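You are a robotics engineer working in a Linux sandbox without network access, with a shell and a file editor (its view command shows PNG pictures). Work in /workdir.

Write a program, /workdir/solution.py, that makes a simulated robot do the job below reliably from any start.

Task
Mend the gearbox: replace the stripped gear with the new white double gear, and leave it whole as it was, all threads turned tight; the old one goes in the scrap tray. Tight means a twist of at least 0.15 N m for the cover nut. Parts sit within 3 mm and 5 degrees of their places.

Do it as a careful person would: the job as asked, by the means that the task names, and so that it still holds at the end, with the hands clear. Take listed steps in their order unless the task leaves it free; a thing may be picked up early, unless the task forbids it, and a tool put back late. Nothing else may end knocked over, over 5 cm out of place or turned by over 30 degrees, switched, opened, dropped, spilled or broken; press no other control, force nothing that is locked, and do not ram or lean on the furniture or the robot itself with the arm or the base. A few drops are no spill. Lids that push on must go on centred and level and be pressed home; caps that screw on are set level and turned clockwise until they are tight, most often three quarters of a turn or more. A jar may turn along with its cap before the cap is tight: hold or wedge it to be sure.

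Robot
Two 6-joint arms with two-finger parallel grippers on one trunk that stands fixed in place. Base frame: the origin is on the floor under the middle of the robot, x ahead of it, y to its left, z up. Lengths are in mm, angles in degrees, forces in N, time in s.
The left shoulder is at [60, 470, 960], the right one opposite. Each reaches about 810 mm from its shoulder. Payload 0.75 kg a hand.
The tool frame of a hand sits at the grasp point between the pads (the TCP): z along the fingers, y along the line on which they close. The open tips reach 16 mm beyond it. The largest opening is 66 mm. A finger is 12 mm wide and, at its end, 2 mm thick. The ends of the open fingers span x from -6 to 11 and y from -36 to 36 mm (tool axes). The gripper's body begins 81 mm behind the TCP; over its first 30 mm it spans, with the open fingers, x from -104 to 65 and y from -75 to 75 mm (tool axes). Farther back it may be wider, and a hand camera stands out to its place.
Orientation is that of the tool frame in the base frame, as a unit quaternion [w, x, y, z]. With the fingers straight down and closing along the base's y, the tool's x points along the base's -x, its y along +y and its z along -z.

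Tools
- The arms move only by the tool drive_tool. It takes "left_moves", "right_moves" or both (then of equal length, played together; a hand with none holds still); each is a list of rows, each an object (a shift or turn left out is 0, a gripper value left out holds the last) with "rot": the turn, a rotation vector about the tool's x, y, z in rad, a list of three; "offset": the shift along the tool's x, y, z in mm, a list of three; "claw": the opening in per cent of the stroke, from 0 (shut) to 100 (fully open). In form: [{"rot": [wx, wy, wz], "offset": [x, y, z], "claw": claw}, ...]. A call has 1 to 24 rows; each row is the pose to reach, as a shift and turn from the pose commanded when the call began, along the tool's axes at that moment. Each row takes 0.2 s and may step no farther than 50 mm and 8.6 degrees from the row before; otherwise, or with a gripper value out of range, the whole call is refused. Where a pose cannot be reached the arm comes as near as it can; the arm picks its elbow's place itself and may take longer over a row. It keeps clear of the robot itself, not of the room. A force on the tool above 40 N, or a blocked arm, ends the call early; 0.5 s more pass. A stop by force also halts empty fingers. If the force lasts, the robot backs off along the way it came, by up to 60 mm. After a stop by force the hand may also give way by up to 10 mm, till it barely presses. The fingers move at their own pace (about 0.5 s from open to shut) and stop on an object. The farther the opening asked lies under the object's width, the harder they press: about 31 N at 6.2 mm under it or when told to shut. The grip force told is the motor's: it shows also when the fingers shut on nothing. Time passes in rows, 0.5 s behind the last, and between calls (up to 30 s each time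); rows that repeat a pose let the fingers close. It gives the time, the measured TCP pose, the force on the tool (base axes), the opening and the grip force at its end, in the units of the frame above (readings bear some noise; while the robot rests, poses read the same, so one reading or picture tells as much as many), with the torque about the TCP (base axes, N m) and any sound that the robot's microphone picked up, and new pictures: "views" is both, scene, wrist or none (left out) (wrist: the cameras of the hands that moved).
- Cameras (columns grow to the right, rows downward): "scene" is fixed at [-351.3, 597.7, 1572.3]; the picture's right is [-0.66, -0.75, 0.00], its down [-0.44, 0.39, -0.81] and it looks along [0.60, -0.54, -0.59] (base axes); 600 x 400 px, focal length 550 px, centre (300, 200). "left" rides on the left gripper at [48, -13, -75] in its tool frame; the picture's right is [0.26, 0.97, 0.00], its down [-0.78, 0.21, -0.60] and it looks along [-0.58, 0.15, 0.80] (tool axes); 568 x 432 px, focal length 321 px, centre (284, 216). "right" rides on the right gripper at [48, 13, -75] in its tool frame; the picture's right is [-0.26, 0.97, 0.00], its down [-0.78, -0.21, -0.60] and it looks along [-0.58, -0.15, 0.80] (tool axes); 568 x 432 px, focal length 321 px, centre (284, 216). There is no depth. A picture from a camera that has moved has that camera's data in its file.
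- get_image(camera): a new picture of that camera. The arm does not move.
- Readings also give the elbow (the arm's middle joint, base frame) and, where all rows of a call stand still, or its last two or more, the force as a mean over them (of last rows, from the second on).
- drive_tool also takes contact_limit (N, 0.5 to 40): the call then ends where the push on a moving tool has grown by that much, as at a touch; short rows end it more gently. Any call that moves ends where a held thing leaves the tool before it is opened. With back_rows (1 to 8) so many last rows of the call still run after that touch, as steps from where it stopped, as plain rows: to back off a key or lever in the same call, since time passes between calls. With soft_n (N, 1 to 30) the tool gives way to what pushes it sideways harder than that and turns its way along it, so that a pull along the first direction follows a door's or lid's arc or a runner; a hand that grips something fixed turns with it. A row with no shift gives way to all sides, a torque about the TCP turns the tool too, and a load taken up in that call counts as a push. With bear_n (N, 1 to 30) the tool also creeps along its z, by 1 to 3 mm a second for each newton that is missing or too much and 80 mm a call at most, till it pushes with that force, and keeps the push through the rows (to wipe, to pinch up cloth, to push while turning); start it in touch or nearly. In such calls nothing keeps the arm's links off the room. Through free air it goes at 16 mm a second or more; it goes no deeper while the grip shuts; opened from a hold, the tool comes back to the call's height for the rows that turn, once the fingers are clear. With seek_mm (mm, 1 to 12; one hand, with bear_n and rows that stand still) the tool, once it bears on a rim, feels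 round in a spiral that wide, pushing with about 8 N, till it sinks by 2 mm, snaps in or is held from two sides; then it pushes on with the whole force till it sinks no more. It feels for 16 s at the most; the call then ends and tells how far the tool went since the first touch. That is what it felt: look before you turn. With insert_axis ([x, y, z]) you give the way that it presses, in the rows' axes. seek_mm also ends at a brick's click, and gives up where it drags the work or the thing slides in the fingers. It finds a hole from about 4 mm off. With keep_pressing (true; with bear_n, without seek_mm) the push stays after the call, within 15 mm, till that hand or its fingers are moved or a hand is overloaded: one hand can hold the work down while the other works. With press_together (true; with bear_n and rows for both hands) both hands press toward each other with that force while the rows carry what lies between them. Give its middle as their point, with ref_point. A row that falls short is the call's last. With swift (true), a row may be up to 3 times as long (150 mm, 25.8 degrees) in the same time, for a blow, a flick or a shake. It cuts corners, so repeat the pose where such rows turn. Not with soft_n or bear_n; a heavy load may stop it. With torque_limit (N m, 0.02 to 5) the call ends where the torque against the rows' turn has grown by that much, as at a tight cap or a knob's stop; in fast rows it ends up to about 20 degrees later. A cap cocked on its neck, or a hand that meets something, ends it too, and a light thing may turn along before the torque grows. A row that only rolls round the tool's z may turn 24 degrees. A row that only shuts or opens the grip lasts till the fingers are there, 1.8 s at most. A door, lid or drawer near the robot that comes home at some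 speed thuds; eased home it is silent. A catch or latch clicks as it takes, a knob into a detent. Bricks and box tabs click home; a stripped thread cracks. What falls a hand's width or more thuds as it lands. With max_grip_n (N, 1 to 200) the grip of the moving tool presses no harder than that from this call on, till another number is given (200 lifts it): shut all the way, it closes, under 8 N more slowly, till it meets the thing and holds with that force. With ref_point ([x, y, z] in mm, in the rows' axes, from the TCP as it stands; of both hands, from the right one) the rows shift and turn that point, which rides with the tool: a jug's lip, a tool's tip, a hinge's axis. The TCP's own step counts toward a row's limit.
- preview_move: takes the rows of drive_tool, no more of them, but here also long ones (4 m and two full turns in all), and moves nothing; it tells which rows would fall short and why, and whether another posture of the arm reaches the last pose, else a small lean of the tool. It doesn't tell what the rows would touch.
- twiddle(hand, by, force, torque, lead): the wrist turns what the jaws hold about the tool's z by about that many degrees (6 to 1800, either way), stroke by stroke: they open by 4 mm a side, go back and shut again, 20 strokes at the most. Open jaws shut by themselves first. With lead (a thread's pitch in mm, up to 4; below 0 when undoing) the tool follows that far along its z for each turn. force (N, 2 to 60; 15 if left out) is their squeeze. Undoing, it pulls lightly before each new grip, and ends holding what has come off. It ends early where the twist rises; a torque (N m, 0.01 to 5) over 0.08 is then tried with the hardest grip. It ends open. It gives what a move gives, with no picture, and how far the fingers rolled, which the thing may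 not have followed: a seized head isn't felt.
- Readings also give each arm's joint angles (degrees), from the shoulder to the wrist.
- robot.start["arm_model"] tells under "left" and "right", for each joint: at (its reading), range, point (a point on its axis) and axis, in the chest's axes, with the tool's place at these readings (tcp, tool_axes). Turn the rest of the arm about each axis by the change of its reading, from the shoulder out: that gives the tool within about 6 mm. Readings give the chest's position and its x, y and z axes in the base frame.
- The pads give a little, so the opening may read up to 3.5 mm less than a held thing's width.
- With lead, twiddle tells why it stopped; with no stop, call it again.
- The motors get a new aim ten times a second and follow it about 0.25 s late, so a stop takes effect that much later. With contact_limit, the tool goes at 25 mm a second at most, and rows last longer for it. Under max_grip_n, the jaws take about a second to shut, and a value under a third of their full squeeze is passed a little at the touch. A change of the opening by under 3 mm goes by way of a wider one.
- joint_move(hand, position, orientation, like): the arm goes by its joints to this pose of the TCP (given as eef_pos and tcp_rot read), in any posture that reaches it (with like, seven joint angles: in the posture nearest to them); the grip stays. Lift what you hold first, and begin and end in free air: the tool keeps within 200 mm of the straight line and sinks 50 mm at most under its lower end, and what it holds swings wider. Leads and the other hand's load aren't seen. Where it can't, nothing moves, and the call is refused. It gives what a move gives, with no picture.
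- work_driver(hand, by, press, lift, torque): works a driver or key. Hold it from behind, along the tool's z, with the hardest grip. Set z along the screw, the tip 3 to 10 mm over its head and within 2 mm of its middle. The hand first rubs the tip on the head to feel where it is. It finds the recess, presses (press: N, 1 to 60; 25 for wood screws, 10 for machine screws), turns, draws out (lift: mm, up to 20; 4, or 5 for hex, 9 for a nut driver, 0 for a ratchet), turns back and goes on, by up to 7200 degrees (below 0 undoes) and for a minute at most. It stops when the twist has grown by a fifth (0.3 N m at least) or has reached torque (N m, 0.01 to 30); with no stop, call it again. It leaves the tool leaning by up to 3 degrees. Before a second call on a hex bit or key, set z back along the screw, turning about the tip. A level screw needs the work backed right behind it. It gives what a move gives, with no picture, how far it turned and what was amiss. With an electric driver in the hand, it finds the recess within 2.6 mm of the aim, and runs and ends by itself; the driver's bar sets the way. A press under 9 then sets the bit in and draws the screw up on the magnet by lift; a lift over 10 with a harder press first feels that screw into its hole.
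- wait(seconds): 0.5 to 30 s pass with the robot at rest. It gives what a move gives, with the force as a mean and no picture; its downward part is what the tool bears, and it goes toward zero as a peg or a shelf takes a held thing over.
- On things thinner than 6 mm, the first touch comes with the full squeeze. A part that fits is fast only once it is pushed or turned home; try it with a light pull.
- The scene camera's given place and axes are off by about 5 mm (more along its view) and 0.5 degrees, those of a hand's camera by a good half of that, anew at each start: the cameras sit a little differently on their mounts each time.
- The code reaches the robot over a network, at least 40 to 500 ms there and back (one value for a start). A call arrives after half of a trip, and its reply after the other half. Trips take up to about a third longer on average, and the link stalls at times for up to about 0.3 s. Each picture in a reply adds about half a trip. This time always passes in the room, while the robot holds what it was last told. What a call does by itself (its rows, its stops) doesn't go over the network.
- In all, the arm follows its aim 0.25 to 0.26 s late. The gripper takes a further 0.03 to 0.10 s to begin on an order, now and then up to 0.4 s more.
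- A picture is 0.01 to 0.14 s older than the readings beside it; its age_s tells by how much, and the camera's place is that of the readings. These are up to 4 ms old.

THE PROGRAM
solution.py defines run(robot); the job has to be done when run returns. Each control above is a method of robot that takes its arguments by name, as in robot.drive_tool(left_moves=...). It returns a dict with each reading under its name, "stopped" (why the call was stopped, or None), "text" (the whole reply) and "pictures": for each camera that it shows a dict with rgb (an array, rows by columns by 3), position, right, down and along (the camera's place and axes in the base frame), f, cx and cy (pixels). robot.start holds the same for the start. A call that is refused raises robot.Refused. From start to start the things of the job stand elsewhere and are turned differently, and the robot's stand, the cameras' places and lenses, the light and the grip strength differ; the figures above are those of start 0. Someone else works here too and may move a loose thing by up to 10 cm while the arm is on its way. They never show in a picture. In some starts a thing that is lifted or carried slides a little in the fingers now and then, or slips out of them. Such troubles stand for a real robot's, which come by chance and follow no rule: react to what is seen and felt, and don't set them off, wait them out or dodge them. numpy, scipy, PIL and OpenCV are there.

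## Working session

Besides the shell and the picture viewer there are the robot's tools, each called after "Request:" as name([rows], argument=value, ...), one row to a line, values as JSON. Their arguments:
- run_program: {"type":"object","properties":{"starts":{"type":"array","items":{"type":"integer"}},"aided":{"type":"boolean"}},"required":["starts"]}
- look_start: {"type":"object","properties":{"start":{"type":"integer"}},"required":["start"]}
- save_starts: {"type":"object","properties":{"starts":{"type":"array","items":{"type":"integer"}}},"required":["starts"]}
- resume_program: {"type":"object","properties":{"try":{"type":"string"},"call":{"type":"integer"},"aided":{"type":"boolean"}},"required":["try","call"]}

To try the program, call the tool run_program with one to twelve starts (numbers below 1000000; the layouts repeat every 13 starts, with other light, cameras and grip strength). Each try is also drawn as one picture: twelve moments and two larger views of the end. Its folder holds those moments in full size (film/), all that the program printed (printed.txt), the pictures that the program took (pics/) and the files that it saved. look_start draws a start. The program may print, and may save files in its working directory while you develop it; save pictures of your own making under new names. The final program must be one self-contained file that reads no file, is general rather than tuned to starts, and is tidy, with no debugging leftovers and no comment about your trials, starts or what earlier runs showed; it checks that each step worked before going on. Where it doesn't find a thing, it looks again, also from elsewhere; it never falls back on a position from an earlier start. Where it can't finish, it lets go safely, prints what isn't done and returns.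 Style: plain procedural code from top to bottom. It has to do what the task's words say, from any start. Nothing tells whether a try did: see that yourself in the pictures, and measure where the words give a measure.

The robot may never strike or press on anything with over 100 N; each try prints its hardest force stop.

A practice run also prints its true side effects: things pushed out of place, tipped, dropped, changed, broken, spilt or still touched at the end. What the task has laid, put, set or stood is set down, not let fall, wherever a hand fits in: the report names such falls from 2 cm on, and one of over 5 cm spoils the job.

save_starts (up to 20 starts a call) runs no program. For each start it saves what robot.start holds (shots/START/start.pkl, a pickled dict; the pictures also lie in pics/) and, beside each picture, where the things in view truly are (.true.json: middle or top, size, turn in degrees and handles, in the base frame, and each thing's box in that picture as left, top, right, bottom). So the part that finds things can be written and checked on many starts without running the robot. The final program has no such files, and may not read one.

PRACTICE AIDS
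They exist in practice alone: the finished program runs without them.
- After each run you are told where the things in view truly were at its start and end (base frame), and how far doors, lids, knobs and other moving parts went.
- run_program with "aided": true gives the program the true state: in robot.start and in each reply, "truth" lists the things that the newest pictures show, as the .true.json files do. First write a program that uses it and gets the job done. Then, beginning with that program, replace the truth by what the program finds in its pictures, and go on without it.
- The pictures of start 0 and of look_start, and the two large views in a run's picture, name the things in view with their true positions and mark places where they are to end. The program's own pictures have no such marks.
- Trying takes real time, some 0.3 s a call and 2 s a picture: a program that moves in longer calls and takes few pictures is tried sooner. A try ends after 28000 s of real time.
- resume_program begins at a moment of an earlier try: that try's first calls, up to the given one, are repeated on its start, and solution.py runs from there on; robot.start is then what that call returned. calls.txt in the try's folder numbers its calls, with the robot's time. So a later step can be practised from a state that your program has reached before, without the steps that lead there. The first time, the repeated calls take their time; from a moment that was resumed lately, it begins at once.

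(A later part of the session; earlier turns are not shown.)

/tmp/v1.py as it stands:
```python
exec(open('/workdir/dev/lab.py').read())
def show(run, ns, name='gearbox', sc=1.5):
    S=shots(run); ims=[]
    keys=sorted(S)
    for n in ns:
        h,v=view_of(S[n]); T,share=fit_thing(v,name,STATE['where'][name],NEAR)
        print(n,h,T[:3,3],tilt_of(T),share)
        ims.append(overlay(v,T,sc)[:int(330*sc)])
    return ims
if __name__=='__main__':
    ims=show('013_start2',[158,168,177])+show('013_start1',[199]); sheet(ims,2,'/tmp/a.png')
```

```bash
cd /workdir/dev; cat see.py job.py trace.py
```

```text
# ---------------------------------------------------------------- keeping track of things

NEAR, FAR = (2.5, 1.5, 1.0, 1.5), (5, 3, 2, 3)


def place_view(hand, view):
    view["tool"] = corrected(hand, view["read"])
    view["pose"] = view["tool"] @ STATE[hand]["mount"]
    return view


def look(hand):
    """A picture from a hand with the fingers and what they hold masked. It also shows how that sits in the hand."""
    arm = STATE[hand]
    view = make_view(STATE["robot"].get_image(camera=hand)["pictures"][hand])
    view["read"] = view["pose"] @ inv(arm["told mount"])
    place_view(hand, view)
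    for side in (1, -1):
        hide(view, apply(view["tool"], finger_points(width(hand), side)))
    name = arm["holds"]
    if name:
        for spread in ((1.5, 0.7, 0.4 if kind(name) == "nut" else 1.0, 0.7), (3, 3, 4, 2)):
            T, share = fit_thing(view, name, view["tool"] @ arm["grip"], spread)
            if share > 0.6:
                arm["grip"] = inv(view["tool"]) @ T
                break
        hide_part(view, name, view["tool"] @ arm["grip"])
    return view


def look_at_scene():
    return make_view(STATE["robot"].get_image(camera="scene")["pictures"]["scene"])


def record(name, T, hand=None, view=None):
    """Notes where a thing is. The gearbox stands level at a known height, which also tells the arm's own error."""
    if name == "gearbox" and hand:
        lean = turn(np.cross(T[:3, 2], [0, 0, 1]))
        T = about(view["tool"][:3, 3], lean) @ T
        STATE[hand]["lean"] = lean @ STATE[hand]["lean"]
        STATE[hand]["rise"] += PLATE - T[2, 3]
        place_view(hand, view)
    STATE["where"][name] = upright(T, PLATE if name == "gearbox" else T[2, 3] if hand else TABLE)


def sight(hand, name, spread=NEAR):
    """Looks at a thing that should be in view and tells whether it was."""
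    view, known = look(hand), STATE["where"][name]
    least = 0.4 if STATE[hand]["holds"] == "cover" else 0.55
    T, share = fit_thing(view, name, known, spread)
    if share < least + 0.15:
        found = locate(view, name, known[:3, 3], 120, max(least, share + 0.05))
        T, share = (found[1], 1.0) if found else (T, share)
    if share > least:
        record(name, T, hand, view)
    return share > least


def viewpoint(hand, P, far):
    for tilt in range(0, 41, 5):
        T = tool_pose(P[:3, 3], bearing(hand, P), tilt, (48 - 0.25 * far, 0, 0.97 * far - 75))
        if stretch(hand, T) < REACH - 20:
            break
    return T


def search(hand, name):
    """Looks for a thing that is not where it was, from above that place and from around it."""
    last = STATE["where"][name]
    for x, y in ((0, 0), (-70, 0), (90, 0), (0, 140), (0, -140)):
        travel(hand, viewpoint(hand, shift(x, y) @ last, 340), None if STATE[hand]["holds"] else 100)
        view = look(hand)
        found = locate(view, name, last[:3, 3], 190)
        if found:
            return record(name, found[1], hand, view)
        found = kind(name) != "nut" and locate(look_at_scene(), name, last[:3, 3], 190)
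        if found:
            return record(name, found[1])
    raise Failed(f"the {name} is nowhere to be seen")


def expect(hand, name, spread=NEAR):
    """Like sight, but a thing that has gone elsewhere is searched for and the step has to begin anew."""
    known = STATE["where"][name]
    if not sight(hand, name, spread):
        lift(hand, 30)
        search(hand, name)
        raise Failed(f"the {name} was not where it had been")
    if apart(known, STATE["where"][name]) > (45 if spread == FAR else 8):
        raise Failed(f"the {name} has moved")


def survey():
    """Finds the gearbox, the new gear and the tray, and keeps the pictures as a map of the table."""
    for x, y in ((280, 200), (380, 120), (300, 330)):
        views = []
        for hand in sorted(HANDS, key=lambda h: tool(h)[1, 3] * np.sign(STATE[h]["shoulder"][1])):
            side = np.sign(STATE[hand]["shoulder"][1])
            for tilt in (20, 0):
                move(hand, tool_pose([x, side * y, 1040], 0, tilt), claw=100)
                views.append((hand, look(hand)))
            retire(hand)
        views.append((None, look_at_scene()))
        STATE["views"] += views
        for name in ("gearbox", "white gear", "tray"):
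            found = [(locate(place_view(hand, view) if hand else view, name, (450, 0), 420), hand, view)
                     for hand, view in views]
            found = sorted((item for item in found if item[0]), key=lambda item: item[0][0])
            best = {hand: (T, view) for (_, T), hand, view in found if apart(T, found[-1][0][1]) < 60}
            for hand in sorted(best, key=lambda h: h is None):
                record(name, best[hand][0], hand, best[hand][1])
        missing = {"gearbox", "white gear", "tray"} - set(STATE["where"])
        if not missing:
            return
    raise Failed("could not find the " + " and the ".join(sorted(missing)))


# ---------------------------------------------------------------- room on the table

MAP_X, MAP_Y, CELL = np.arange(120.0, 700, 4), np.arange(-640.0, 640, 4), 4.0


def footprint(name):
    half = {"gearbox": (88, 36), "tray": (50, 60), "cover": (88, 22)}.get(name)
    if half:
        return grid(np.linspace(-half[0], half[0], 9), np.linspace(-half[1], half[1], 3))
    return ring(0, 11 if kind(name) == "nut" else 28, 12)


def cells(P, points):
    return np.rint((points @ P[:2, :2].T + P[:2, 3] - [MAP_X[0], MAP_Y[0]]) / CELL).astype(np.int32)


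def bare_wood(hands):
    bare = np.zeros((len(MAP_X), len(MAP_Y)), np.uint8)
    for hand, view in STATE["views"]:
        if hand is None or hand in hands:
            view = place_view(hand, view) if hand else view
            wood, seen = from_above(view, colour_map(view, "wood"), MAP_X, MAP_Y, TABLE)
            bare |= cv2.erode(((wood > 0.4) & seen).astype(np.uint8), np.ones((3, 3), np.uint8))
    return cv2.morphologyEx(bare, cv2.MORPH_CLOSE, np.ones((2, 2), np.uint8))


def clearance(free, ignored):
    """For each cell, the distance to the nearest one that is not free or lies under a known thing."""
    free = free.copy()
    for name, P in list(STATE["where"].items()) + STATE["blocked"]:
        if name != ignored:
            cv2.fillConvexPoly(free, cv2.convexHull(cells(P, footprint(name))[:, ::-1].copy()), 0)
    return CELL * cv2.distanceTransform(np.pad(free, 1), cv2.DIST_L2, 5)[1:-1, 1:-1]


def room_at(room, P, points):
    i, j = np.clip(cells(P, points), 0, np.array(room.shape) - 1).T
    return room[i, j].min()


# ---------------------------------------------------------------- taking and setting down

NUTS = ("left nut", "right nut")
THREAD = 6.0
STROKE = 330.0
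NUT_REACH = 583.0


def seat(name, z=None):
    return STATE["where"]["gearbox"] @ shift(SEATS[name][0], 0, SEATS[name][1] if z is None else z)


def holder(name):
    return next((hand for hand in HANDS if STATE[hand]["holds"] == name), None)


def opening(name):
    return 100 if name == "cover" else 55


def grip_pose(hand, name, P, tilt, flip=0):
    """The hand's pose for a part at P: on the hub of a gear, else low on its sides."""
    tips = HEIGHTS[name] - 10.5 if name.endswith("gear") else 1.5
    over_tips = 5.5 * np.cos(np.radians(tilt)) + 6 * np.sin(np.radians(tilt))
    yaw = heading(P) + flip if name == "cover" else bearing(hand, P)
    return tool_pose(apply(P, [0, 0, tips + over_tips]), yaw, tilt, (3, 0, 10.5))


def choose_grip(name, *places, hands=HANDS):
    """The hand, and the least tilt, with which a part can be held at all of the places."""
    options = []
    for hand in hands:
        for flip in (0, 180) if name == "cover" else (0,):
            for tilt in range(0, 49, 2):
                poses = [grip_pose(hand, name, P, tilt, flip) for P in places]
                swing = max(abs(wrap(facing(T) - bearing(hand, T))) for T in poses)
                longest = max(stretch(hand, T) for T in poses)
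                if longest <= REACH and swing < 150:
                    options.append((10 * tilt + 0.1 * longest + 0.2 * swing, hand, tilt, flip))
                    break
    return min(options)[1:] if options else None


def come_down(hand, name, goal, claw=None, back=(55, 25), tolerance=(1.5, 2.5), axis=None):
    """Approaches goal(), which follows what is seen of the named thing, and settles there."""
    def short(by):
        return shift(z=by) @ goal() if axis is None else goal() @ frame(-by * np.array(axis))

    make_room_for(hand)
    travel(hand, short(back[0]), claw)
    known = goal()
    expect(hand, name, FAR)
    if apart(known, goal()) > 10:
        travel(hand, short(back[0]))
        expect(hand, name, FAR)
    lower(hand, raised(hand, short(back[1]), short(back[1])[2, 3]))
    expect(hand, name)
    for slack in (1.0, 1.0, 1.3, 1.6, 2.2):
        lower(hand, goal())
        expect(hand, name)
        miss = goal()[:3, 3] - tool(hand)[:3, 3]
        if np.hypot(*miss[:2]) < slack * tolerance[0] and abs(miss[2]) < slack * tolerance[1]:
            return
    raise Failed(f"the {hand} hand does not settle at the {name}")


def check_grip(hand, name):
    size = {"nut": 21, "cover": 44}.get(kind(name), 18)
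    if not size - 4.5 < width(hand) < size + 2.5:
        set_claw(hand, opening(name))
        raise Failed(f"the fingers missed the {name}")


def close_on(hand, name, P):
    set_claw(hand, 0)
    check_grip(hand, name)
    grip = inv(tool(hand)) @ P
    grip[1, 3] = 0.0
    if name != "cover":
        grip = grip @ spin(facing(tool(hand)) - heading(P))
    STATE[hand].update(holds=name, grip=grip)


def let_go(hand, name):
    STATE[hand]["holds"] = None
    relax(hand)
    set_claw(hand, opening(name))
    lift(hand, 40)


def placing(hand, P):
    """The hand's pose that has the held part at P. A round part may be turned as suits the arm."""
    T = P @ inv(STATE[hand]["grip"])
    if STATE[hand]["holds"] == "cover":
        return T
    return about(P[:3, 3], spin(bearing(hand, P) - facing(T))[:3, :3]) @ T


def touch_down(hand, P):
    """Lowers the held part from above P until it stands there, and tells whether it does."""
    lower(hand, shift(z=14) @ placing(hand, P))
    move(hand, shift(z=2) @ placing(hand, P), pace=6)
    follow(hand, [sag(hand, STATE[hand]["aim"], 7)], pace=4)
    return held_pose(hand)[2, 3] - P[2, 3] < 5


def park(hand, next_hand=None):
    name = STATE[hand]["holds"]
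    make_room_for(hand)
    P = parking_place(hand, next_hand or hand)
    travel(hand, shift(z=40) @ placing(hand, P))
    look(hand)
    if not touch_down(hand, P):
        STATE["blocked"].append((name, P))
        raise Failed(f"something lies under the {name}")
    STATE["where"][name] = upright(held_pose(hand), TABLE)
    let_go(hand, name)
    sight(hand, name)


def pick_up(name, hand, tilt, flip):
    come_down(hand, name, lambda: grip_pose(hand, name, STATE["where"][name], tilt, flip), opening(name),
              tolerance=(2.2, 2.5), axis=(0, 0, 1))
    close_on(hand, name, STATE["where"][name])
    del STATE["where"][name]
    lift(hand, 35)
    look(hand)


def fetch(name, target):
    """Gets a part into a hand that can take it to target(), setting it down nearer on the way if need be."""
    hand = holder(name)
    if hand and stretch(hand, placing(hand, target())) < REACH + 8:
        return hand
    for _ in range(3):
        nearest = min(HANDS, key=lambda h: distance(h, target()))
        if holder(name):
            park(holder(name), nearest)
        if kind(name) == "nut":
            bring_within_reach()
        grip = choose_grip(name, STATE["where"][name], target())
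        if grip and (kind(name) != "nut" or grip[1] == 0):
            pick_up(name, *grip)
            return grip[0]
        grip = choose_grip(name, STATE["where"][name], hands=[nearest]) or choose_grip(name, STATE["where"][name])
        if not grip:
            break
        pick_up(name, *grip)
    raise Failed(f"the {name} lies out of reach")


def parking_place(hand, next_hand):
    """A clear place on the table for the held part, not far off and well within reach of the next hand."""
    name, here = STATE[hand]["holds"], tool(hand)
    room = clearance(bare_wood([hand, next_hand]), name)
    outline = np.vstack([footprint(name), grid((0,), (-45, 45) if name == "cover" else (-22, 22))])
    to_box, offset, places = inv(STATE["where"]["gearbox"]), heading(held_pose(hand)) - facing(here), []
    for x, y in grid(np.arange(290, 640, 10), np.arange(-560, 561, 10)):
        place = shift(x, y, TABLE)
        u, v, _ = apply(to_box, place[:3, 3])
        from_box = np.hypot(max(0, abs(u) - STUD_X), v)
        if from_box < 85 or room_at(room, place, grid((0,), (0,))) < 18 or distance(hand, place) < 260:
            continue
        merit = 0.4 * min(from_box, 120) - 0.12 * apart(place, here) - 0.25 * max(0, distance(next_hand, place) - 470)
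        for swing in (-60, -30, 0, 30, 60) if name == "cover" else (0,):
            P = place @ spin(bearing(hand, place) + swing + offset)
            gap = room_at(room, P, outline)
            if gap >= 8:
                places.append((merit + min(gap, 40) - 0.03 * abs(swing), P))
    for _, P in sorted(places, key=lambda item: -item[0]):
        if stretch(hand, placing(hand, P)) < REACH - 15:
            return P
    raise Failed(f"there is no room on the table for the {name}")


# ---------------------------------------------------------------- sliding the gearbox

def stud_distance(box):
    return max(min(distance(hand, box @ shift(x)) for hand in HANDS) for x in (-STUD_X, STUD_X))


def nearer_place():
    """The closest clear place for the gearbox at which an upright hand reaches each stud."""
    box = STATE["where"]["gearbox"]
    table = np.zeros((len(MAP_X), len(MAP_Y)), np.uint8)
    wood = cv2.morphologyEx(bare_wood(HANDS), cv2.MORPH_OPEN, np.ones((7, 7), np.uint8))
    cv2.fillConvexPoly(table, cv2.convexHull(cv2.findNonZero(wood)), 1)
    room = clearance(table, "gearbox")
    shifts = [(x, y, a) for x in range(-120, 21, 5) for y in range(-80, 81, 5) for a in range(-18, 19, 6)]
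    for x, y, a in sorted(shifts, key=lambda s: np.hypot(s[0], s[1]) + 0.8 * abs(s[2])):
        P = shift(x, y) @ box @ spin(a)
        if stud_distance(P) < NUT_REACH - 8 and room_at(room, P, footprint("gearbox")) > 12:
            return P
    raise Failed("there is no room to draw the gearbox nearer")


def slide_gearbox(destination):
    """Takes the gearbox by its cover and slides it over the table to destination()."""
    grip = choose_grip("cover", seat("cover"), destination() @ shift(z=SEATS["cover"][1]))
    if not grip:
        raise Failed("the gearbox is out of reach")
    hand, tilt, flip = grip
    come_down(hand, "gearbox", lambda: grip_pose(hand, "cover", seat("cover"), tilt, flip), 100,
              tolerance=(3, 2.5), axis=(0, 0, 1))
    before, goal = STATE["where"]["gearbox"], destination()
    set_claw(hand, 0)
    check_grip(hand, "cover")
    start = read_pose(STATE["reply"], hand)
    end = goal @ inv(before) @ start
    follow(hand, [sag(hand, start, -10), sag(hand, end, -10), sag(hand, end, 12)], pace=5, turn_pace=2)
    STATE["where"]["gearbox"] = upright(read_pose(STATE["reply"], hand) @ inv(start) @ before, PLATE)
    let_go(hand, "cover")
    sight(hand, "gearbox", FAR)
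    STATE["slid"] = STATE["slid"] @ inv(before) @ STATE["where"]["gearbox"]


def bring_within_reach():
    if stud_distance(STATE["where"]["gearbox"]) > NUT_REACH:
        slide_gearbox(nearer_place)


def slide_back():
    slid = STATE["slid"]
    if apart(slid, shift()) > 35 or abs(heading(slid)) > 22:
        slide_gearbox(lambda: STATE["where"]["gearbox"] @ inv(slid))


# ---------------------------------------------------------------- the cover nuts

def nut_hand(name):
    bring_within_reach()
    return min(HANDS, key=lambda hand: distance(hand, seat(name)))


def surround_nut(hand, name):
    """Sets the open fingers round a nut on its stud, their tips clear of the cover."""
    def goal():
        if distance(hand, seat(name)) > NUT_REACH + 5:
            raise Failed(f"the {name} is too far away")
        way = bearing(hand, seat(name))
        yaw = way + wrap(heading(seat(name)) - way, 180)
        return tool_pose(seat(name, COVER_TOP + 4.5 + STATE["slack"][name] / 3)[:3, 3], yaw, 0, (1, 0, 16))

    come_down(hand, "gearbox", goal, opening(name), tolerance=(1.3, 2.0))
    relax(hand)


def unscrew(hand, name):
    surround_nut(hand, name)
    for _ in range(int(np.ceil((THREAD - STATE["slack"][name]) / 0.86)) + 1):
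        send(hand, [(STILL, 50)] + rolling(STROKE / 2 - roll(hand), 50))
        send(hand, [(STILL, 0)] + rolling(-STROKE, 0))
        check_grip(hand, name)
        STATE["slack"][name] = min(THREAD, STATE["slack"][name] + 0.86)
    send(hand, [(STILL, 50)] + rolling(-roll(hand), 50))


def tighten(name):
    hand = nut_hand(name)
    surround_nut(hand, name)
    for _ in range(12):
        send(hand, [(STILL, 50)] + rolling(-STROKE / 2 - roll(hand), 50))
        why = send(hand, [(STILL, 0)] * 2 + rolling(STROKE, 0), torque_limit=0.12)
        check_grip(hand, name)
        STATE["slack"][name] = max(0.0, STATE["slack"][name] - 0.86 * (roll(hand) / STROKE + 0.5))
        if why and pull_tight(hand):
            STATE["slack"][name] = 0.0
            send(hand, [(STILL, 50)] + rolling(-roll(hand), 50))
            lift(hand, 30)
            return
        if tool(hand)[2, 3] - 16 < PLATE + COVER_TOP + 2:
            send(hand, [(STILL, 50)] + rolling(-roll(hand), 50))
            surround_nut(hand, name)
    raise Failed(f"the {name} does not come tight")


def pull_tight(hand):
    """Turns a nut on slowly, pressing down so that the gearbox stays put. Tells whether it came tight."""
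    if roll(hand) > 80:
        send(hand, [(STILL, 50)] + rolling(-roll(hand), 50))
        set_claw(hand, 0)
    follow(hand, [sag(hand, read_pose(STATE["reply"], hand), 12)], pace=6)
    twist = 0.0
    for _ in range(10):
        send(hand, rolling(8, None, 4))
        twist = -STATE["reply"][hand + "_torque"][2]
        if abs(twist) > 0.32:
            break
    relax(hand)
    return abs(twist) > 0.32


# ---------------------------------------------------------------- taking off and putting on

def take_off(name, onward=None):
    """Lifts a part off the gearbox, in a grip that also suits the place where it goes next."""
    if kind(name) == "nut":
        hand = nut_hand(name)
        unscrew(hand, name)
        close_on(hand, name, seat(name, COVER_TOP + THREAD))
    else:
        grip = choose_grip(name, seat(name), *([] if onward is None else [onward])) or choose_grip(name, seat(name))
        if not grip:
            raise Failed(f"the {name} is out of reach")
        hand, tilt, flip = grip
        come_down(hand, "gearbox", lambda: grip_pose(hand, name, seat(name), tilt, flip), opening(name),
                  tolerance=(2.0, 2.5), axis=(0, 0, 1))
        close_on(hand, name, seat(name))
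    STATE["fitted"].remove(name)
    lift(hand, entry(name) - SEATS[name][1] + 15)
    sight(hand, "gearbox")
    return hand


def entry(name):
    return SHAFT_TOP if name.endswith("gear") else STUD_TOP


def height(hand):
    return held_pose(hand)[2, 3] - PLATE


def press_on(hand, turns=(), **options):
    """Bears down on the held part while turning it about its own axis by each of the angles in turn."""
    aim = STATE[hand]["aim"]
    axis = held_pose(hand)[:3, 3] - [0, 0, STATE[hand]["rise"]]
    aims = [about(axis, spin(angle)[:3, :3]) @ aim for angle in turns] or [aim]
    follow(hand, aims, rest=2, bear_n=5, insert_axis=downward(hand), **options)


def put_on(name):
    hand = fetch(name, lambda: seat(name, entry(name) + 5))
    home = SEATS[name][1] + (THREAD if kind(name) == "nut" else 0)
    come_down(hand, "gearbox", lambda: placing(hand, seat(name, entry(name) + 5)), back=(32, 15), tolerance=(1.2, 3.5))
    press_on(hand, seek_mm=4)
    sight(hand, "gearbox")
    for _ in range(3):
        if height(hand) < home + 2.5 or height(hand) > entry(name) - 2:
            break
        press_on(hand, (1.5, -1.5, 0) if name == "cover" else (12, -12, 0), turn_pace=0.5 if name == "cover" else 3)
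        sight(hand, "gearbox")
    if height(hand) > home + 2.5 or apart(held_pose(hand), seat(name)) > 3:
        lift(hand, entry(name) - height(hand) + 20)
        raise Failed(f"the {name} did not go on")
    STATE["fitted"].add(name)
    if kind(name) == "nut":
        STATE["slack"][name] = THREAD
    let_go(hand, name)
    sight(hand, "gearbox")


def remove(name):
    hand = take_off(name) if name in STATE["fitted"] else holder(name)
    if hand:
        park(hand)


def scrap(name):
    def floor():
        return upright(STATE["where"]["tray"], TABLE + 4)

    if name in STATE["fitted"]:
        take_off(name, floor())
    hand = fetch(name, floor)
    make_room_for(hand)
    travel(hand, shift(z=70) @ placing(hand, floor()))
    expect(hand, "tray", FAR)
    travel(hand, shift(z=36) @ placing(hand, floor()))
    if not touch_down(hand, floor()):
        raise Failed(f"the {name} does not stand in the tray")
    let_go(hand, name)


def refit(name):
    if name not in STATE["fitted"]:
        put_on(name)
    if kind(name) == "nut":
        tighten(name)


def attempt(action, *arguments):
    """Does a step, beginning it anew from how things then are whenever something goes wrong."""
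    for tries_left in range(4, -1, -1):
        try:
            return action(*arguments)
        except Failed as trouble:
            if not tries_left:
                raise
            print("Once more:", trouble)


def run(robot):
    STATE.update(robot=robot, reply=robot.start, where={}, views=[], blocked=[], slid=shift(),
                 slack=dict.fromkeys(NUTS, 0.0), fitted={*NUTS, "cover", "blue gear", "stripped gear"})
    set_up_arms(robot.start)
    steps = [(remove, name) for name in (*NUTS, "cover", "blue gear")] + [(scrap, "stripped gear")]
    steps += [(refit, name) for name in ("white gear", "blue gear", "cover", *NUTS[::-1])] + [(slide_back,)]
    try:
        survey()
        while steps:
            attempt(*steps[0])
            steps.pop(0)
        for hand in HANDS:
            retire(hand)
    except Failed as trouble:
        print("Stopped:", trouble)


# ---- dev tracing
import pickle, copy, re
np.set_printoptions(precision=1, suppress=True, linewidth=220)
LOG = []
SHOWN = ('gearbox frame', 'cover nut', 'gearbox cover', 'blue gear', 'stripped gear', 'white double gear', 'scrap tray', 'pinion')
def say(*a):
    with open('trace.txt', 'a') as f: print(*a, file=f)
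def snapshot(): return copy.deepcopy({k: v for k, v in STATE.items() if k not in ('robot', 'last_fit', 'reply', 'views', 'map')})
class Tracer:
    def __init__(s, robot): s.r = robot; s.start = robot.start; s.Refused = robot.Refused; s.n = 0; s.truth = robot.start.get('truth')
    def __getattr__(s, name):
        def call(**kw):
            r = getattr(s.r, name)(**kw); s.n += 1
            if r.get('truth'): s.truth = r['truth']
            LOG.append((s.n, name, kw, r, snapshot(), STATE.get('reply') if name == 'get_image' else None))
            return r
        return call
def dump():
    with open('log.pkl', 'wb') as f: pickle.dump((STATE['robot'].start, LOG), f)
_send = send
def send(hand, rows, **options):
    why = _send(hand, rows, **options); r = STATE['reply']; T = read_pose(r, hand); e = unstep(T @ inv(STATE[hand]['aim']))
    extra = [l for l in r['text'].split('\n') if not l.startswith(('time_s', 'left_', 'right_', 'chest', 'pictures', 'stopped')) and 'joints allow' not in l]
    import sys
    fr = sys._getframe(1); names = []
    while fr and len(names) < 3:
        if fr.f_code.co_name not in ('follow', 'move'): names.append(fr.f_code.co_name)
        fr = fr.f_back
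    say('%3d t=%.0f %s %s' % (STATE['robot'].n, r['time_s'], hand[0], '<'.join(names[:2])), tool(hand)[:3, 3], 'off', T[:3, 3] - STATE[hand]['aim'][:3, 3], 'F', r[hand + '_wrist_force'], r[hand + '_torque'][2], 'w', r[hand + '_width'], r[hand + '_grasp_force'], 'roll', roll(hand), (why or '').replace('; the commanded pose is now the measured one', ''), extra or '')
    return why
def things(name): return [t for t in STATE['robot'].truth or [] if t['name'] == name and 'centre' in t]
def seen(*names):
    say('      truth', '; '.join('%s %d %d %d y%d t%d' % (t['name'][-5:], *t['centre'], t['yaw'], t['tilt']) for t in STATE['robot'].truth or [] if t['name'] in (names or SHOWN) and 'centre' in t))
def _wrap_sight():
    global record, fit_thing, run, attempt, print, locate
    _record, _fit, _run, _attempt, _print = record, fit_thing, run, attempt, print
    def fit_thing(view, name, T, spread):
        r = _fit(view, name, T, spread); STATE.setdefault('shares', []).append('%s %.2f' % (name[:5], r[1])); return r
    def record(name, T, hand=None, view=None):
        _record(name, T, hand, view); P = STATE['where'][name]; arm = STATE[hand] if hand else None
        tn = {'gearbox': 'gearbox frame', 'white gear': 'white double gear', 'cover': 'gearbox cover', 'tray': 'scrap tray'}.get(name, 'cover nut' if 'nut' in name else name)
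        held = ''
        if arm and arm['holds']:
            H = held_pose(hand); held = 'grip %s' % arm['grip'][:3, 3]
            if name == 'gearbox':
                rel = inv(seat(arm['holds'])) @ H; held += ' rel %s tilt %s yaw %.1f' % (rel[:3, 3], np.degrees(np.cross([0, 0, 1], rel[:3, 2]))[:2], heading(rel))
        say('    #%d' % STATE['robot'].n, name, P[:3, 3], '%.1f' % heading(P), ('lean %s rise %.1f' % (np.degrees(turn_vector(arm['lean']))[:2], arm['rise'])) if arm and name == 'gearbox' else '', held, STATE.pop('shares', [])[-3:], ' '.join('T(%d %d %d y%d t%d)' % (*t['centre'], t['yaw'], t['tilt']) for t in things(tn)), ' '.join('H(%d %d %d y%d t%d)' % (*t['centre'], t['yaw'], t['tilt']) for t in (things({'white gear': 'white double gear', 'cover': 'gearbox cover'}.get(arm['holds'], 'cover nut' if 'nut' in arm['holds'] else arm['holds'])) if held else [])))
    def attempt(action, *a):
        say('=====', action.__name__, *a); r = _attempt(action, *a); seen(); return r
    def print(*a, **k):
        if not k: say('!!!!!', *a, STATE.pop('shares', [])[-6:])
        _print(*a, **k)
    def run(robot):
        try: _run(Tracer(robot))
        finally: dump()
_wrap_sight()
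```

View /workdir/start0/pics/000_scene.png

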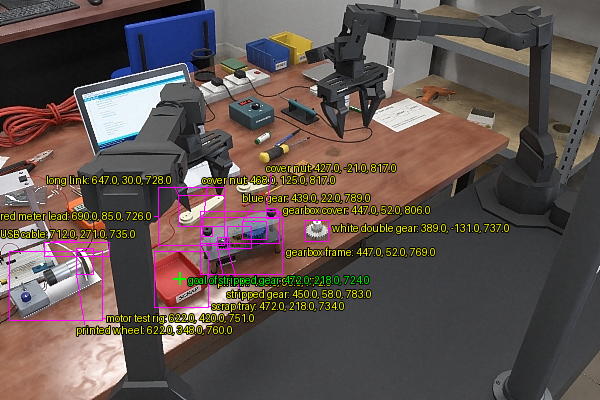

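```bash
cd /workdir; ls runs; cat dev/tr.sh; cat dev/logs.py dev/lab.py dev/draw.py dev/crp.py; cat /tmp/ds.py /tmp/ev.py; cat dev/mock.py
```

```text
002_start1
003_start0
004_start4
005_start4
006_start4
008_start4
009_start4
010_start1
010_start4
011_start1
012_start0
012_start3
012_start6
013_start1
013_start2
013_start3
013_start4
013_start5
013_start7
014_start1
014_start2
014_start6
#!/bin/sh
# tr.sh run from to : compact trace
sed -n "$2,$3p" /workdir/runs/$1/trace.txt | sed -e 's/  */ /g' -e 's/\[ /[/g' -e 's/ \]/]/g' -e "s/ (the readings are from after the stop)//" -e "s/the commanded pose is now the measured one//" -e "s/'//g" | sed -e "s/,* *\[*stops so far[^]]*\]//" | cut -c1-${4:-230}
import pickle, glob, sys
def load(run):
    return pickle.load(open(f'/workdir/runs/{run}/log.pkl', 'rb'))
def shots(run):
    start, log = load(run)
    return {n: e for e in log for n in [e[0]] if e[1] == 'get_image'}
class Replay:
    def __init__(s, r): s.r = r; s.n = 0
    def get_image(s, camera): return s.r
def view_of(e):
    """restores STATE as it was at that picture and returns (hand, view)"""
    n, name, kw, r, st, last = e
    import copy
    STATE.update(copy.deepcopy(st)); STATE['reply'] = last; STATE['robot'] = Replay(r)
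    h = kw['camera']
    return h, (look(h) if h != 'scene' else make_view(r['pictures'][h]))
def truth_of(e, name): return [t for t in e[3]['truth'] if t['name'] == name and 'centre' in t]
import sys; sys.path.insert(0,'/workdir/dev')
for f in ('core','models','find','motion','see','job','draw','logs'): exec(open(f'/workdir/dev/{f}.py').read())
np.set_printoptions(precision=1, suppress=True, linewidth=200)
def crop(im, view, P, sc, r=(150,120)):
    c=(project(view,P)*sc).astype(int); im=np.pad(im,((600,600),(600,600),(0,0)))
    c=np.clip(c,0,1500)+600; return im[c[1]-r[1]:c[1]+r[1],c[0]-r[0]:c[0]+r[0]]
def tilt_of(T): return np.degrees(np.cross([0,0,1],T[:3,2]))[:2]
def overlay(view, T, sc=2, model=None, w=None):
    im=(255*(view['rgb']/255)**.8).astype(np.uint8).copy(); im[view['free']==0]=im[view['free']==0]//2+np.array([0,0,50],np.uint8)
    im=cv2.resize(im,None,fx=sc,fy=sc,interpolation=cv2.INTER_CUBIC)
    if model is None: model,w=STATE['last_fit'][:2]
    if w is None: w=np.ones(len(model))
    for q,k in zip((project(view,apply(T,model[:,:3]))+.5)*sc,w):
        cv2.circle(im,tuple(int(a) for a in q),1,(0,255,0) if k>.4 else (255,0,0),-1)
    return im
def sheet(ims,cols,path):
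    h=max(i.shape[0] for i in ims); w=max(i.shape[1] for i in ims)
    M=np.zeros((h*((len(ims)+cols-1)//cols),w*cols,3),np.uint8)
    for k,i in enumerate(ims): M[k//cols*h:k//cols*h+i.shape[0],k%cols*w:k%cols*w+i.shape[1]]=i
    cv2.imwrite(path,M[...,::-1])
import sys; sys.path.insert(0,'/workdir/dev')
from logs import shots
from PIL import Image, ImageDraw
# crp.py cols scale run:n:x0,y0,x1,y1 ...  -> /tmp/a.png
cols, sc = int(sys.argv[1]), float(sys.argv[2]); ims=[]; C={}
for a in sys.argv[3:]:
    p=a.split(':'); run=p[0]; S=C.setdefault(run,None) or shots(run); C[run]=S
    for n in p[1].split(','):
        e=S[int(n)]; im=Image.fromarray(e[3]['pictures'][e[2]['camera']]['rgb'])
        b=list(map(int,p[2].split(','))) if len(p)>2 else [0,0,im.width,im.height]
        im=im.crop(b); im=im.point(lambda v:255*(v/255)**.8).resize((int(im.width*sc),int(im.height*sc)),Image.BICUBIC)
        ImageDraw.Draw(im).text((3,3),run[4:]+' '+n,fill=(255,255,0)); ims.append(im)
w=max(i.width for i in ims);h=max(i.height for i in ims)
M=Image.new('RGB',(w*cols,h*((len(ims)+cols-1)//cols)))
for k,i in enumerate(ims): M.paste(i,(k%cols*w,k//cols*h))
M.save('/tmp/a.png')
exec(open('/workdir/dev/lab.py').read())
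import copy
out=[]
for s in (1,2,3,4,5,7):
    run=f'013_start{s}'; start,log=load(run)
    for i,e in enumerate(log[:-1]):
        if e[1]!='get_image' or e[2]['camera']=='scene' or e[0]<12: continue
        h=e[2]['camera']; a,b=e[4],log[i+1][4]
        if np.allclose(a['where']['gearbox'],b['where']['gearbox']): continue
        out.append(dict(run=s,n=e[0],hand=h,state=b,pic=e[3]['pictures'][h],last={k:v for k,v in e[5].items() if k not in('pictures','truth')},truth=e[3]['truth'],before=a))
pickle.dump(out,open('/tmp/ds.pkl','wb')); print(len(out))
exec(open('/workdir/dev/lab.py').read())
import copy,collections
DS=pickle.load(open('/tmp/ds.pkl','rb'))
def lv(d): return np.degrees(turn_vector(d['state'][d['hand']]['lean']))
MED={}
for d in DS:
    if not d['state'][d['hand']]['holds']: MED.setdefault((d['run'],d['hand']),[]).append(np.r_[lv(d),d['state'][d['hand']]['rise']])
MED={k:np.median(v,0) for k,v in MED.items()}
def setup(d):
    st=copy.deepcopy(d['state']); st['fitted']=set(d['before']['fitted']); STATE.update(st); STATE['reply']=d['last']; h=d['hand']; STATE['robot']=Replay({'pictures':{h:d['pic']}})
    t0=tool(h); m=MED[d['run'],h]; STATE[h]['lean']=turn(np.radians(m[:3])); STATE[h]['rise']=m[3]
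    v=look(h); return h,v,upright(STATE['where']['gearbox'],PLATE)
def evaluate(sel,spread=(2.5,2.5,1.5,1.5)):
    R=collections.defaultdict(list); sh=[]
    for d in sel:
        h,v,T0=setup(d); T,s=fit_thing(v,'gearbox',T0,spread); R[d['run'],h].append(np.r_[tilt_of(T),T[2,3]-PLATE]); sh.append(s)
    dev=np.vstack([np.array(v)-np.median(v,0) for v in R.values() if len(v)>2])
    return 'share %.3f rms %s p90 %s'%(np.mean(sh),np.round(np.sqrt((dev**2).mean(0)),2).tolist(),np.round(np.percentile(np.abs(dev),90,axis=0),2).tolist())
ok=lambda d: np.abs(lv(d)-MED.get((d['run'],d['hand']),np.ones(4)*99)[:3]).max()<3.5
covered=[d for d in DS if not d['state'][d['hand']]['holds'] and 'cover' in d['before']['fitted'] and ok(d)]
bare=[d for d in DS if not d['state'][d['hand']]['holds'] and 'cover' not in d['before']['fitted'] and ok(d)]
"""kinematic stand-in: exercises the control flow of solution code without pictures"""
import sys, json, traceback
exec(open('/workdir/dev/lab.py').read())
rng=np.random.default_rng(0)
class Refused(Exception): pass
class Fake:
    Refused=Refused
    def __init__(s,seed,trouble=0,box=None):
        s.start=pickle.load(open(f'/workdir/shots/{seed}/start.pkl','rb')); tr={}
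        for k in range(seed%13,33,13):
            for c in ('scene','left','right'):
                tr.update({x['name']:x for x in json.load(open(f'/workdir/shots/{k}/pics/000_{c}.true.json'))['things'] if 'centre' in x})
        P=lambda n,z:shift(*tr[n]['centre'][:2],z)@spin(tr[n]['yaw'])
        s.W={'gearbox':P('gearbox frame',PLATE),'white gear':P('white double gear',TABLE),'tray':P('scrap tray',TABLE)}
        s.box0=s.W['gearbox'].copy()
        s.on={'left nut','right nut','cover','blue gear','stripped gear'}; s.up={'left nut':0,'right nut':0}
        s.T={h:read_pose(s.start,h) for h in HANDS}; s.C={h:s.T[h].copy() for h in HANDS}; s.w={h:66. for h in HANDS}; s.held={h:None for h in HANDS}
        s.roll={h:s.start[h+'_joint angles'][6]*(1 if h=='right' else -1) for h in HANDS}; s.t=0; s.tq=0; s.trouble=trouble; s.n=0; s.pics=0; s.events=[]; s.tilts={}
    def pose(s,n):
        for h in HANDS:
            if s.held[h] and s.held[h][0]==n and n not in s.on: return s.T[h]@s.held[h][1]
        if n in s.on: return s.W['gearbox']@shift(SEATS[n][0],0,SEATS[n][1]+s.up.get(n,0))
        return s.W[n]
    def reply(s,stopped=None,text=''):
        if stopped or text: s.C[s.h]=s.T[s.h].copy()
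        r={'stopped':stopped,'text':text,'time_s':s.t}
        for h in HANDS:
            x,y,z,w=Rotation.from_matrix(s.T[h][:3,:3]).as_quat()
            r.update({h+'_eef_pos':s.T[h][:3,3].tolist(),h+'_tcp_rot':[w,x,y,z],h+'_width':s.w[h],h+'_joint angles':[0]*6+[s.roll[h]*(1 if h=='right' else -1)],h+'_torque':[0,0,s.tq],h+'_wrist_force':[0,0,0],h+'_grasp_force':0})
        return r
    def get_image(s,camera):
        s.pics+=1; p=dict(s.start['pictures'][camera])
        if camera!='scene':
            C=s.T[camera]@STATE[camera]['told mount']; p.update(position=C[:3,3],right=C[:3,0],down=C[:3,1],along=C[:3,2],rgb=np.zeros((432,568,3)))
        return {'pictures':{camera:p}}
    def floor(s,n,P):
        B=s.W['gearbox']
        if n in SEATS and apart(P,B@shift(SEATS[n][0]))<4: return PLATE+SEATS[n][1]+(6 if 'nut' in n else 0),True
        return (TABLE+4 if apart(P,s.W['tray'])<25 else TABLE),False
    def drive_tool(s,**kw):
        h='left' if 'left_moves' in kw else 'right'; rows=kw[h+'_moves']; A=s.C[h].copy(); s.h=h; prev=np.zeros(6); s.t+=.7+.2*len(rows); s.n+=1
        assert 1<=len(rows)<=24,len(rows)
        if s.trouble and rng.random()<s.trouble and A[2,3]>870:
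            n=rng.choice([k for k in s.W if k=='gearbox' or (k not in s.on and not any(x and x[0]==k for x in s.held.values()) and k!='stripped gear')]); d=rng.normal(size=2); d*=rng.uniform(30,100)/np.hypot(*d)
            if s.W[n][0,3]+d[0]>300: s.W[n]=shift(*d)@s.W[n]; s.events.append('moved '+n); s.box0=s.W[n].copy() if n=='gearbox' else s.box0
        for r in rows:
            x=np.r_[r['offset'],r['rot']]; d=unstep(inv(step(prev))@step(x)); only=np.abs(d[:5]).max()<1e-6; prev=x
            assert np.linalg.norm(d[:3])<=50 and np.degrees(np.linalg.norm(d[3:]))<=(24 if only else 8.6),d
            T=A@step(x); old=s.T[h]
            if stretch(h,T)>604: return s.reply(None,'out of reach')
            wr=lambda T:frame(apply(T,[0,0,-200]))
            s.roll[h]+=wrap(bearing(h,wr(T))-facing(T)-bearing(h,wr(old))+facing(old)); assert abs(s.roll[h])<175,s.roll
            s.T[h]=T; s.C[h]=T
            if 'claw' in r:
                if r['claw']==0 and not s.held[h]:
                    s.w[h]=0
                    for n in list(s.on)+[k for k in s.W if k in SEATS and k not in s.on]:
                        P=s.pose(n); c=apply(inv(P),apply(T,[2,0,10.5]))
                        if (abs(c[0])<60 and abs(c[1])<9 if n=='cover' else np.hypot(*c[:2])<7) and 0<HEIGHTS[kind(n)]+2-c[2]<16 and not(n!='cover' and 'gear' in n and 'cover' in s.on and n in s.on):
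                            s.held[h]=(n,inv(T)@P); s.w[h]={'nut':20,'cover':43}.get(kind(n),17); s.tilts[n]=(h[0],int(round(np.degrees(np.arccos(min(1,-T[2,2]))))))
                elif r['claw']>0:
                    if s.held[h] and s.held[h][0] not in s.on:
                        n=s.held[h][0]; P=s.pose(n); z,seated=s.floor(n,P); assert P[2,3]-z<8,('let fall',n,P[2,3]-z)
                        if seated: s.on.add(n); s.W.pop(n,None)
                        else: s.W[n]=upright(P,z)
                    s.held[h]=None; s.w[h]=r['claw']*.66; s.tq=0
            if s.held[h]:
                n,G=s.held[h]
                if n in s.on and 'nut' in n and only:
                    s.up[n]=min(6,s.up[n]-np.degrees(d[5])/360*.95); s.tq=0
                    if s.up[n]<0:
                        s.tq=s.up[n]*360*.008
                        if -s.tq>kw.get('torque_limit',9): return s.reply('torque')
                elif n in s.on and n=='cover' and apart(T@G,s.pose(n))>.5 and (T@G)[2,3]<s.pose(n)[2,3]+15 and len(s.on)>0 and STATE[h]['holds'] is None: s.W['gearbox']=upright(T@G,PLATE)
                elif n in s.on and (T@G)[2,3]>s.pose(n)[2,3]+22:
                    assert s.up.get(n,6)>5.99; s.on.remove(n)
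                elif n not in s.on:
                    z,seated=s.floor(n,T@G); gap=(T@G)[2,3]-z
                    if gap<0 or 'bear_n' in kw: s.T[h]=shift(z=-gap)@T
                    if s.trouble and gap>60 and rng.random()<s.trouble/6 and apart(T,s.W['gearbox'])>110:
                        s.W[n]=upright(T@G,TABLE); s.held[h]=None; s.w[h]=0; s.events.append('dropped '+n); return s.reply('left the tool')
        return s.reply('sank' if 'seek_mm' in kw else None,'now the measured one' if 'bear_n' in kw else '')
def visible(view,P):
    q=project(view,P[:3,3]); return 0<q[0]<view['free'].shape[1] and 0<q[1]<view['free'].shape[0]
def fit_thing(view,name,T,spread):
    P=F.pose(name); ok=apart(P,T)<3*spread[0]+3
    if ok and kind(name) not in('gearbox','cover','tray'): P=P@spin(heading(T)-heading(P))
    return (P,.8) if ok else (T,.2)
def locate(view,name,centre,within,least=.6):
    P=F.pose(name); return (1.5,P) if visible(view,P) and np.abs(P[:2,3]-centre[:2]).max()<within else None
_bw=bare_wood
def bare_wood(hands):
    b=np.zeros((len(MAP_X),len(MAP_Y)),np.uint8); b[(MAP_X>250)&(MAP_X<F.box0[0,3]+70)]=1; return b
_print=print
if __name__=='__main__':
    trouble=float(sys.argv[1]); 
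    for seed in range(int(sys.argv[2]),int(sys.argv[3])):
        rng=np.random.default_rng(seed); STATE.clear(); F=Fake(seed%33,trouble); msgs=[]
        print=lambda *a:msgs.append(' '.join(map(str,a)))
        try: run(F)
        except Exception: msgs.append(traceback.format_exc()[-330:])
        good=F.on=={'left nut','right nut','cover','blue gear','white gear'} and max(F.up.values())<-.08 and apart(F.W['stripped gear'],F.W['tray'])<20
        _print(seed,'OK' if good else 'BAD','t=%d calls=%d pics=%d'%(F.t,F.n,F.pics),'box moved %.0f %.0f'%(apart(F.box0,F.W['gearbox']),wrap(heading(F.box0)-heading(F.W['gearbox']))),' '.join('%s:%s%d'%(k[:5],*v) for k,v in F.tilts.items() if v[1]),F.events,msgs)
```

```bash
cd /workdir; cp /tmp/ds.py /tmp/ev.py /tmp/v1.py dev/ 2>/dev/null; ls /tmp/*.pkl; grep -n "=====" runs/013_start1/trace.txt; dev/tr.sh 013_start1 1 62 200
```

```text
/tmp/ds.pkl
14:===== remove left nut
51:===== remove right nut
108:===== remove cover
128:===== remove blue gear
147:===== scrap stripped gear
167:===== refit white gear
198:===== refit blue gear
251:===== refit cover
279:===== refit right nut
390:===== refit left nut
445:===== slide_back
 1 t=1 r survey<run [281.1 -198.9 1035.4] off [1.1 1.1 -4.6] F [4.0, 5.7, 1.7] -0.03 w 65.9 0.0 roll 64.6 
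 3 t=3 r survey<run [278. -201.6 1041.] off [-2. -1.6 1.] F [-5.5, -4.9, -3.0] -0.04 w 65.9 0.0 roll 50.9 
 5 t=5 r travel<retire [270.8 -397.3 1003.9] off [0.9 2. 3.8] F [2.8, 1.7, 2.5] 0.01 w 65.9 0.1 roll 18.5 
 6 t=6 l survey<run [280. 199. 1037.1] off [0. -1. -2.9] F [3.3, -5.4, 1.9] -0.03 w 65.9 0.0 roll -64.2 
 8 t=8 l survey<run [278.1 202.3 1041.9] off [-1.9 2.3 1.9] F [-3.3, 4.2, -3.0] 0.05 w 65.9 0.1 roll -51.2 
 10 t=10 l travel<retire [272.9 399.4 1002.3] off [2.8 -0.3 2.2] F [2.7, -1.6, 1.9] 0.01 w 65.9 0.1 roll -17.7 
 #11 gearbox [339.3 20.7 765.] -68.5 lean [1.2 -1.1] rise -1.5 [gearb 0.37, gearb 0.23, gearb 0.25] T(338 27 769 y-68 t0) 
 #11 gearbox [331.6 24.8 765.] -69.1 lean [0.9 -0.8] rise -1.6 [] T(338 27 769 y-68 t0) 
 #11 gearbox [342.2 27. 765.] -68.0 [] T(338 27 769 y-68 t0) 
 #11 white gear [353. -159.4 724.2] -4.1 [white 0.26, white 0.30, white 0.20] T(353 -154 737 y-25 t0) 
 #11 white gear [360. -152.1 720.] -2.5 [] T(353 -154 737 y-25 t0) 
 #11 tray [400. 236. 713.2] -83.6 [tray 0.92, tray 0.90, tray 0.94] T(402 241 734 y-83 t0) 
 #11 tray [413.5 245.2 720.] -84.5 [] T(402 241 734 y-83 t0) 
===== remove left nut
 12 t=16 l travel<come_down [312.9 96.4 891.1] off [1.6 -0.4 8.3] F [0.1, -1.7, 2.3] 0.0 w 36.0 0.1 roll 12.3 
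 #13 gearbox [335.3 26.3 765.] -68.6 lean [1.1 -1.1] rise -1.5 [gearb 0.85] T(338 27 769 y-68 t0) 
 14 t=18 l lower<come_down [309.2 94.5 853.6] off [2.9 -2.1 6.9] F [1.5, -0.6, 2.7] 0.0 w 36.0 0.0 roll 13.8 
 #15 gearbox [335.3 26.2 765.] -68.4 lean [1.2 -1.1] rise -1.4 [gearb 0.83] T(338 27 769 y-68 t0) 
 16 t=19 l lower<come_down [308.2 95.7 830.6] off [3.3 -2.3 7.5] F [0.0, -0.9, 2.7] -0.02 w 36.0 0.1 roll 14.0 
 #17 gearbox [335.5 26.1 765.] -68.4 lean [1.2 -1.] rise -1.4 [gearb 0.80] T(338 27 769 y-68 t0) 
 18 t=20 l relax<surround_nut [308. 96.1 830.2] off [-0.5 0.9 -2.4] F [0.8, -2.1, 0.1] 0.06 w 36.0 0.2 roll 14.0 
 19 t=22 l unscrew<take_off [309.1 96.7 830.3] off [0.6 1.5 -2.3] F [0.7, -0.9, -0.8] 0.01 w 33.0 0.0 roll 164.1 
 20 t=26 l unscrew<take_off [308.5 96.4 831.1] off [-0. 1.2 -1.5] F [0.5, -1.3, 1.1] 0.0 w 21.0 24.8 roll -164.2 
 21 t=30 l unscrew<take_off [308.5 96.3 831.2] off [-0. 1.1 -1.4] F [1.1, -1.1, 0.6] 0.02 w 33.0 0.0 roll 163.3 
 22 t=34 l unscrew<take_off [308.4 96.1 831.6] off [-0.1 0.9 -1.] F [-0.7, 0.1, 0.1] 0.0 w 20.9 24.3 roll -165.1 
 23 t=38 l unscrew<take_off [308.5 95.8 831.8] off [-0. 0.6 -0.8] F [-1.5, 1.4, 0.3] 0.03 w 32.9 0.1 roll 163.4 
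 24 t=41 l unscrew<take_off [308.6 95.7 832.1] off [0.1 0.5 -0.5] F [0.6, -2.0, 1.9] -0.04 w 20.4 24.6 roll -164.8 
 25 t=46 l unscrew<take_off [308.5 95.8 832.4] off [-0. 0.6 -0.2] F [-0.3, 1.1, 0.5] -0.03 w 33.5 0.1 roll 163.1 
 26 t=50 l unscrew<take_off [308.5 95.9 832.9] off [-0. 0.7 0.3] F [0.3, 0.8, 3.1] -0.01 w 20.4 25.3 roll -165.1 
 27 t=53 l unscrew<take_off [308.9 95.8 832.6] off [0.4 0.6 -0.] F [-1.9, 0.3, -0.2] 0.01 w 33.5 0.0 roll 163.4 
 28 t=57 l unscrew<take_off [308.4 96.2 833.] off [-0.1 1. 0.4] F [-1.3, 2.4, 0.0] 0.0 w 20.4 25.0 roll -165.2 
 29 t=61 l unscrew<take_off [308.4 95.4 832.6] off [-0.1 0.2 -0.] F [0.9, -2.0, 1.1] -0.02 w 33.5 0.1 roll 163.7 
 30 t=65 l unscrew<take_off [308.4 95.9 833.3] off [-0.1 0.7 0.7] F [-0.7, 1.7, 3.1] -0.04 w 20.4 24.6 roll -164.8 
 31 t=69 l unscrew<take_off [308.7 95.5 833.1] off [0.2 0.3 0.5] F [-0.6, 0.0, 0.2] -0.03 w 33.5 0.1 roll 163.5 
 32 t=72 l unscrew<take_off [308.6 96.1 833.3] off [0.1 0.9 0.7] F [-0.5, -0.2, 2.3] -0.02 w 20.4 24.7 roll -164.8 
 33 t=76 l unscrew<take_off [309.3 95.7 833.1] off [0.8 0.5 0.5] F [1.4, -2.2, 1.0] 0.03 w 33.5 0.1 roll 163.1 
 34 t=80 l unscrew<take_off [307.9 95.8 832.8] off [-0.6 0.6 0.2] F [0.3, -0.8, -0.6] -0.04 w 20.4 24.3 roll -165.5 
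 35 t=82 l unscrew<take_off [309. 96.1 832.7] off [0.5 0.9 0.1] F [-0.2, 1.5, -0.6] -0.01 w 33.5 0.1 roll -1.4 
 36 t=83 l set_claw<close_on [308.9 96. 832.8] off [0.4 0.8 0.2] F [-1.1, 2.3, -0.5] 0.03 w 20.9 25.3 roll -0.7 
 37 t=85 l lift<take_off [308.4 97.2 860.] off [-2.6 4.3 -14.4] F [-0.1, 0.2, -3.7] 0.03 w 20.9 25.1 roll -0.7 
 #38 gearbox [334.9 26.5 765.] -68.7 lean [1.1 -0.9] rise -2.1 grip [2.4 0.1 17.3] rel [-1.7 0.7 32.5] tilt [-0.3 0.1] yaw 14.4 [left 0.81, gearb 0.89] T(337 27 769 y-68 t0) H(308 99 850 y31 t0) H(365
 39 t=88 l travel<park [292.3 227.7 778.5] off [4.3 -2.9 8.7] F [0.6, -1.1, 2.2] -0.02 w 20.9 24.8 roll 2.8 
 41 t=90 l lower<touch_down [292.1 227.2 749.8] off [5.1 -4. 7.1] F [1.4, -1.0, 3.0] 0.01 w 20.9 25.0 roll 2.4 
 42 t=90 l touch_down<park [291. 227.9 738.3] off [4.8 -4.4 6.1] F [1.0, -1.1, 3.0] -0.02 w 20.9 24.7 roll 2.4 
 43 t=92 l touch_down<park [289.3 228.9 735.1] off [6.5 -6.9 9.9] F [0.0, -1.2, 16.6] -0.01 w 20.9 24.8 roll 3.3 
 44 t=92 l relax<let_go [289.4 229. 735.1] off [-0.8 1.1 -2.] F [0.4, -1.0, 0.8] 0.02 w 20.9 25.2 roll 2.9 
 45 t=94 l set_claw<let_go [289.5 228.9 735.2] off [-0.7 1. -1.9] F [-0.9, 0.8, -1.3] -0.04 w 35.8 0.1 roll 3.3 
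 46 t=96 l lift<let_go [294.9 222.8 786.7] off [-1.1 0.7 -6.8] F [2.5, -3.2, -4.6] -0.04 w 35.8 0.1 roll 2.8 
 #47 left nut [288.1 230.4 718.6] -46.2 [left 0.82, left 0.82] T(288 231 727 y39 t0) T(365 -44 817 y-68 t0) 
 truth frame 337 27 769 y-68 t0; inion 320 68 772 y-68 t0; gear 353 -154 737 y-25 t0; gear 349 -3 789 y-68 t0; cover 337 27 806 y-68 t0; r nut 288 231 727 y39 t0; r nut 365 -44 817 y-68 t0; gear 336 3
===== remove right nut
 48 t=100 l travel<retire [264.7 403.1 995.2] off [-0.3 -0.5 2.2] F [2.8, -0.7, 2.4] -0.01 w 35.8 0.0 roll -15.8 
 49 t=103 r travel<come_down [363.2 -46.3 887.4] off [1.9 -0.9 6.2] F [-1.5, -2.6, 0.9] -0.03 w 36.0 0.0 roll -56.5 
 #50 gearbox [338.4 21.3 765.] -68.5 lean [1.4 -1.] rise 1.7 [gearb 0.77] T(337 27 769 y-68 t0) 
 51 t=105 r lower<come_down [364.5 -45.4 856.] off [0.5 2.2 7.2] F [-1.0, 1.0, 1.2] 0.01 w 36.0 0.0 roll -57.4 
 #52 gearbox [339. 21.2 765.] -68.5 lean [1.5 -1.2] rise 1.7 [gearb 0.73] T(337 27 769 y-68 t0) 
 53 t=106 r lower<come_down [365.8 -46.9 830.9] off [-0.1 3.9 8.1] F [0.8, 2.7, 2.6] -0.03 w 36.0 0.0 roll -57.8 
 #54 gearbox [338.6 21.1 765.] -68.6 lean [1.1 -0.5] rise 1.7 [gearb 0.29, gearb 0.31, gearb 0.35] T(337 27 769 y-68 t0) 
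 55 t=108 r lower<come_down [367.5 -49.2 831.2] off [1.4 3.4 9.2] F [1.4, 3.2, 2.3] -0.01 w 36.0 0.1 roll -57.3 
 #56 gearbox [338.2 21. 765.] -68.4 lean [0.6 0.6] rise 1.9 [gearb 0.32, gearb 0.40, gearb 0.13] T(337 27 769 y-68 t0) 
 57 t=111 r lower<come_down [367.6 -50.1 828.8] off [3.2 2. 8.] F [1.4, 2.9, 2.1] -0.01 w 36.0 0.0 roll -57.1 
 #58 gearbox [338.7 21.3 765.] -68.5 lean [1.3 -1.1] rise 2.0 [gearb 0.73] T(337 27 769 y-68 t0) 
```

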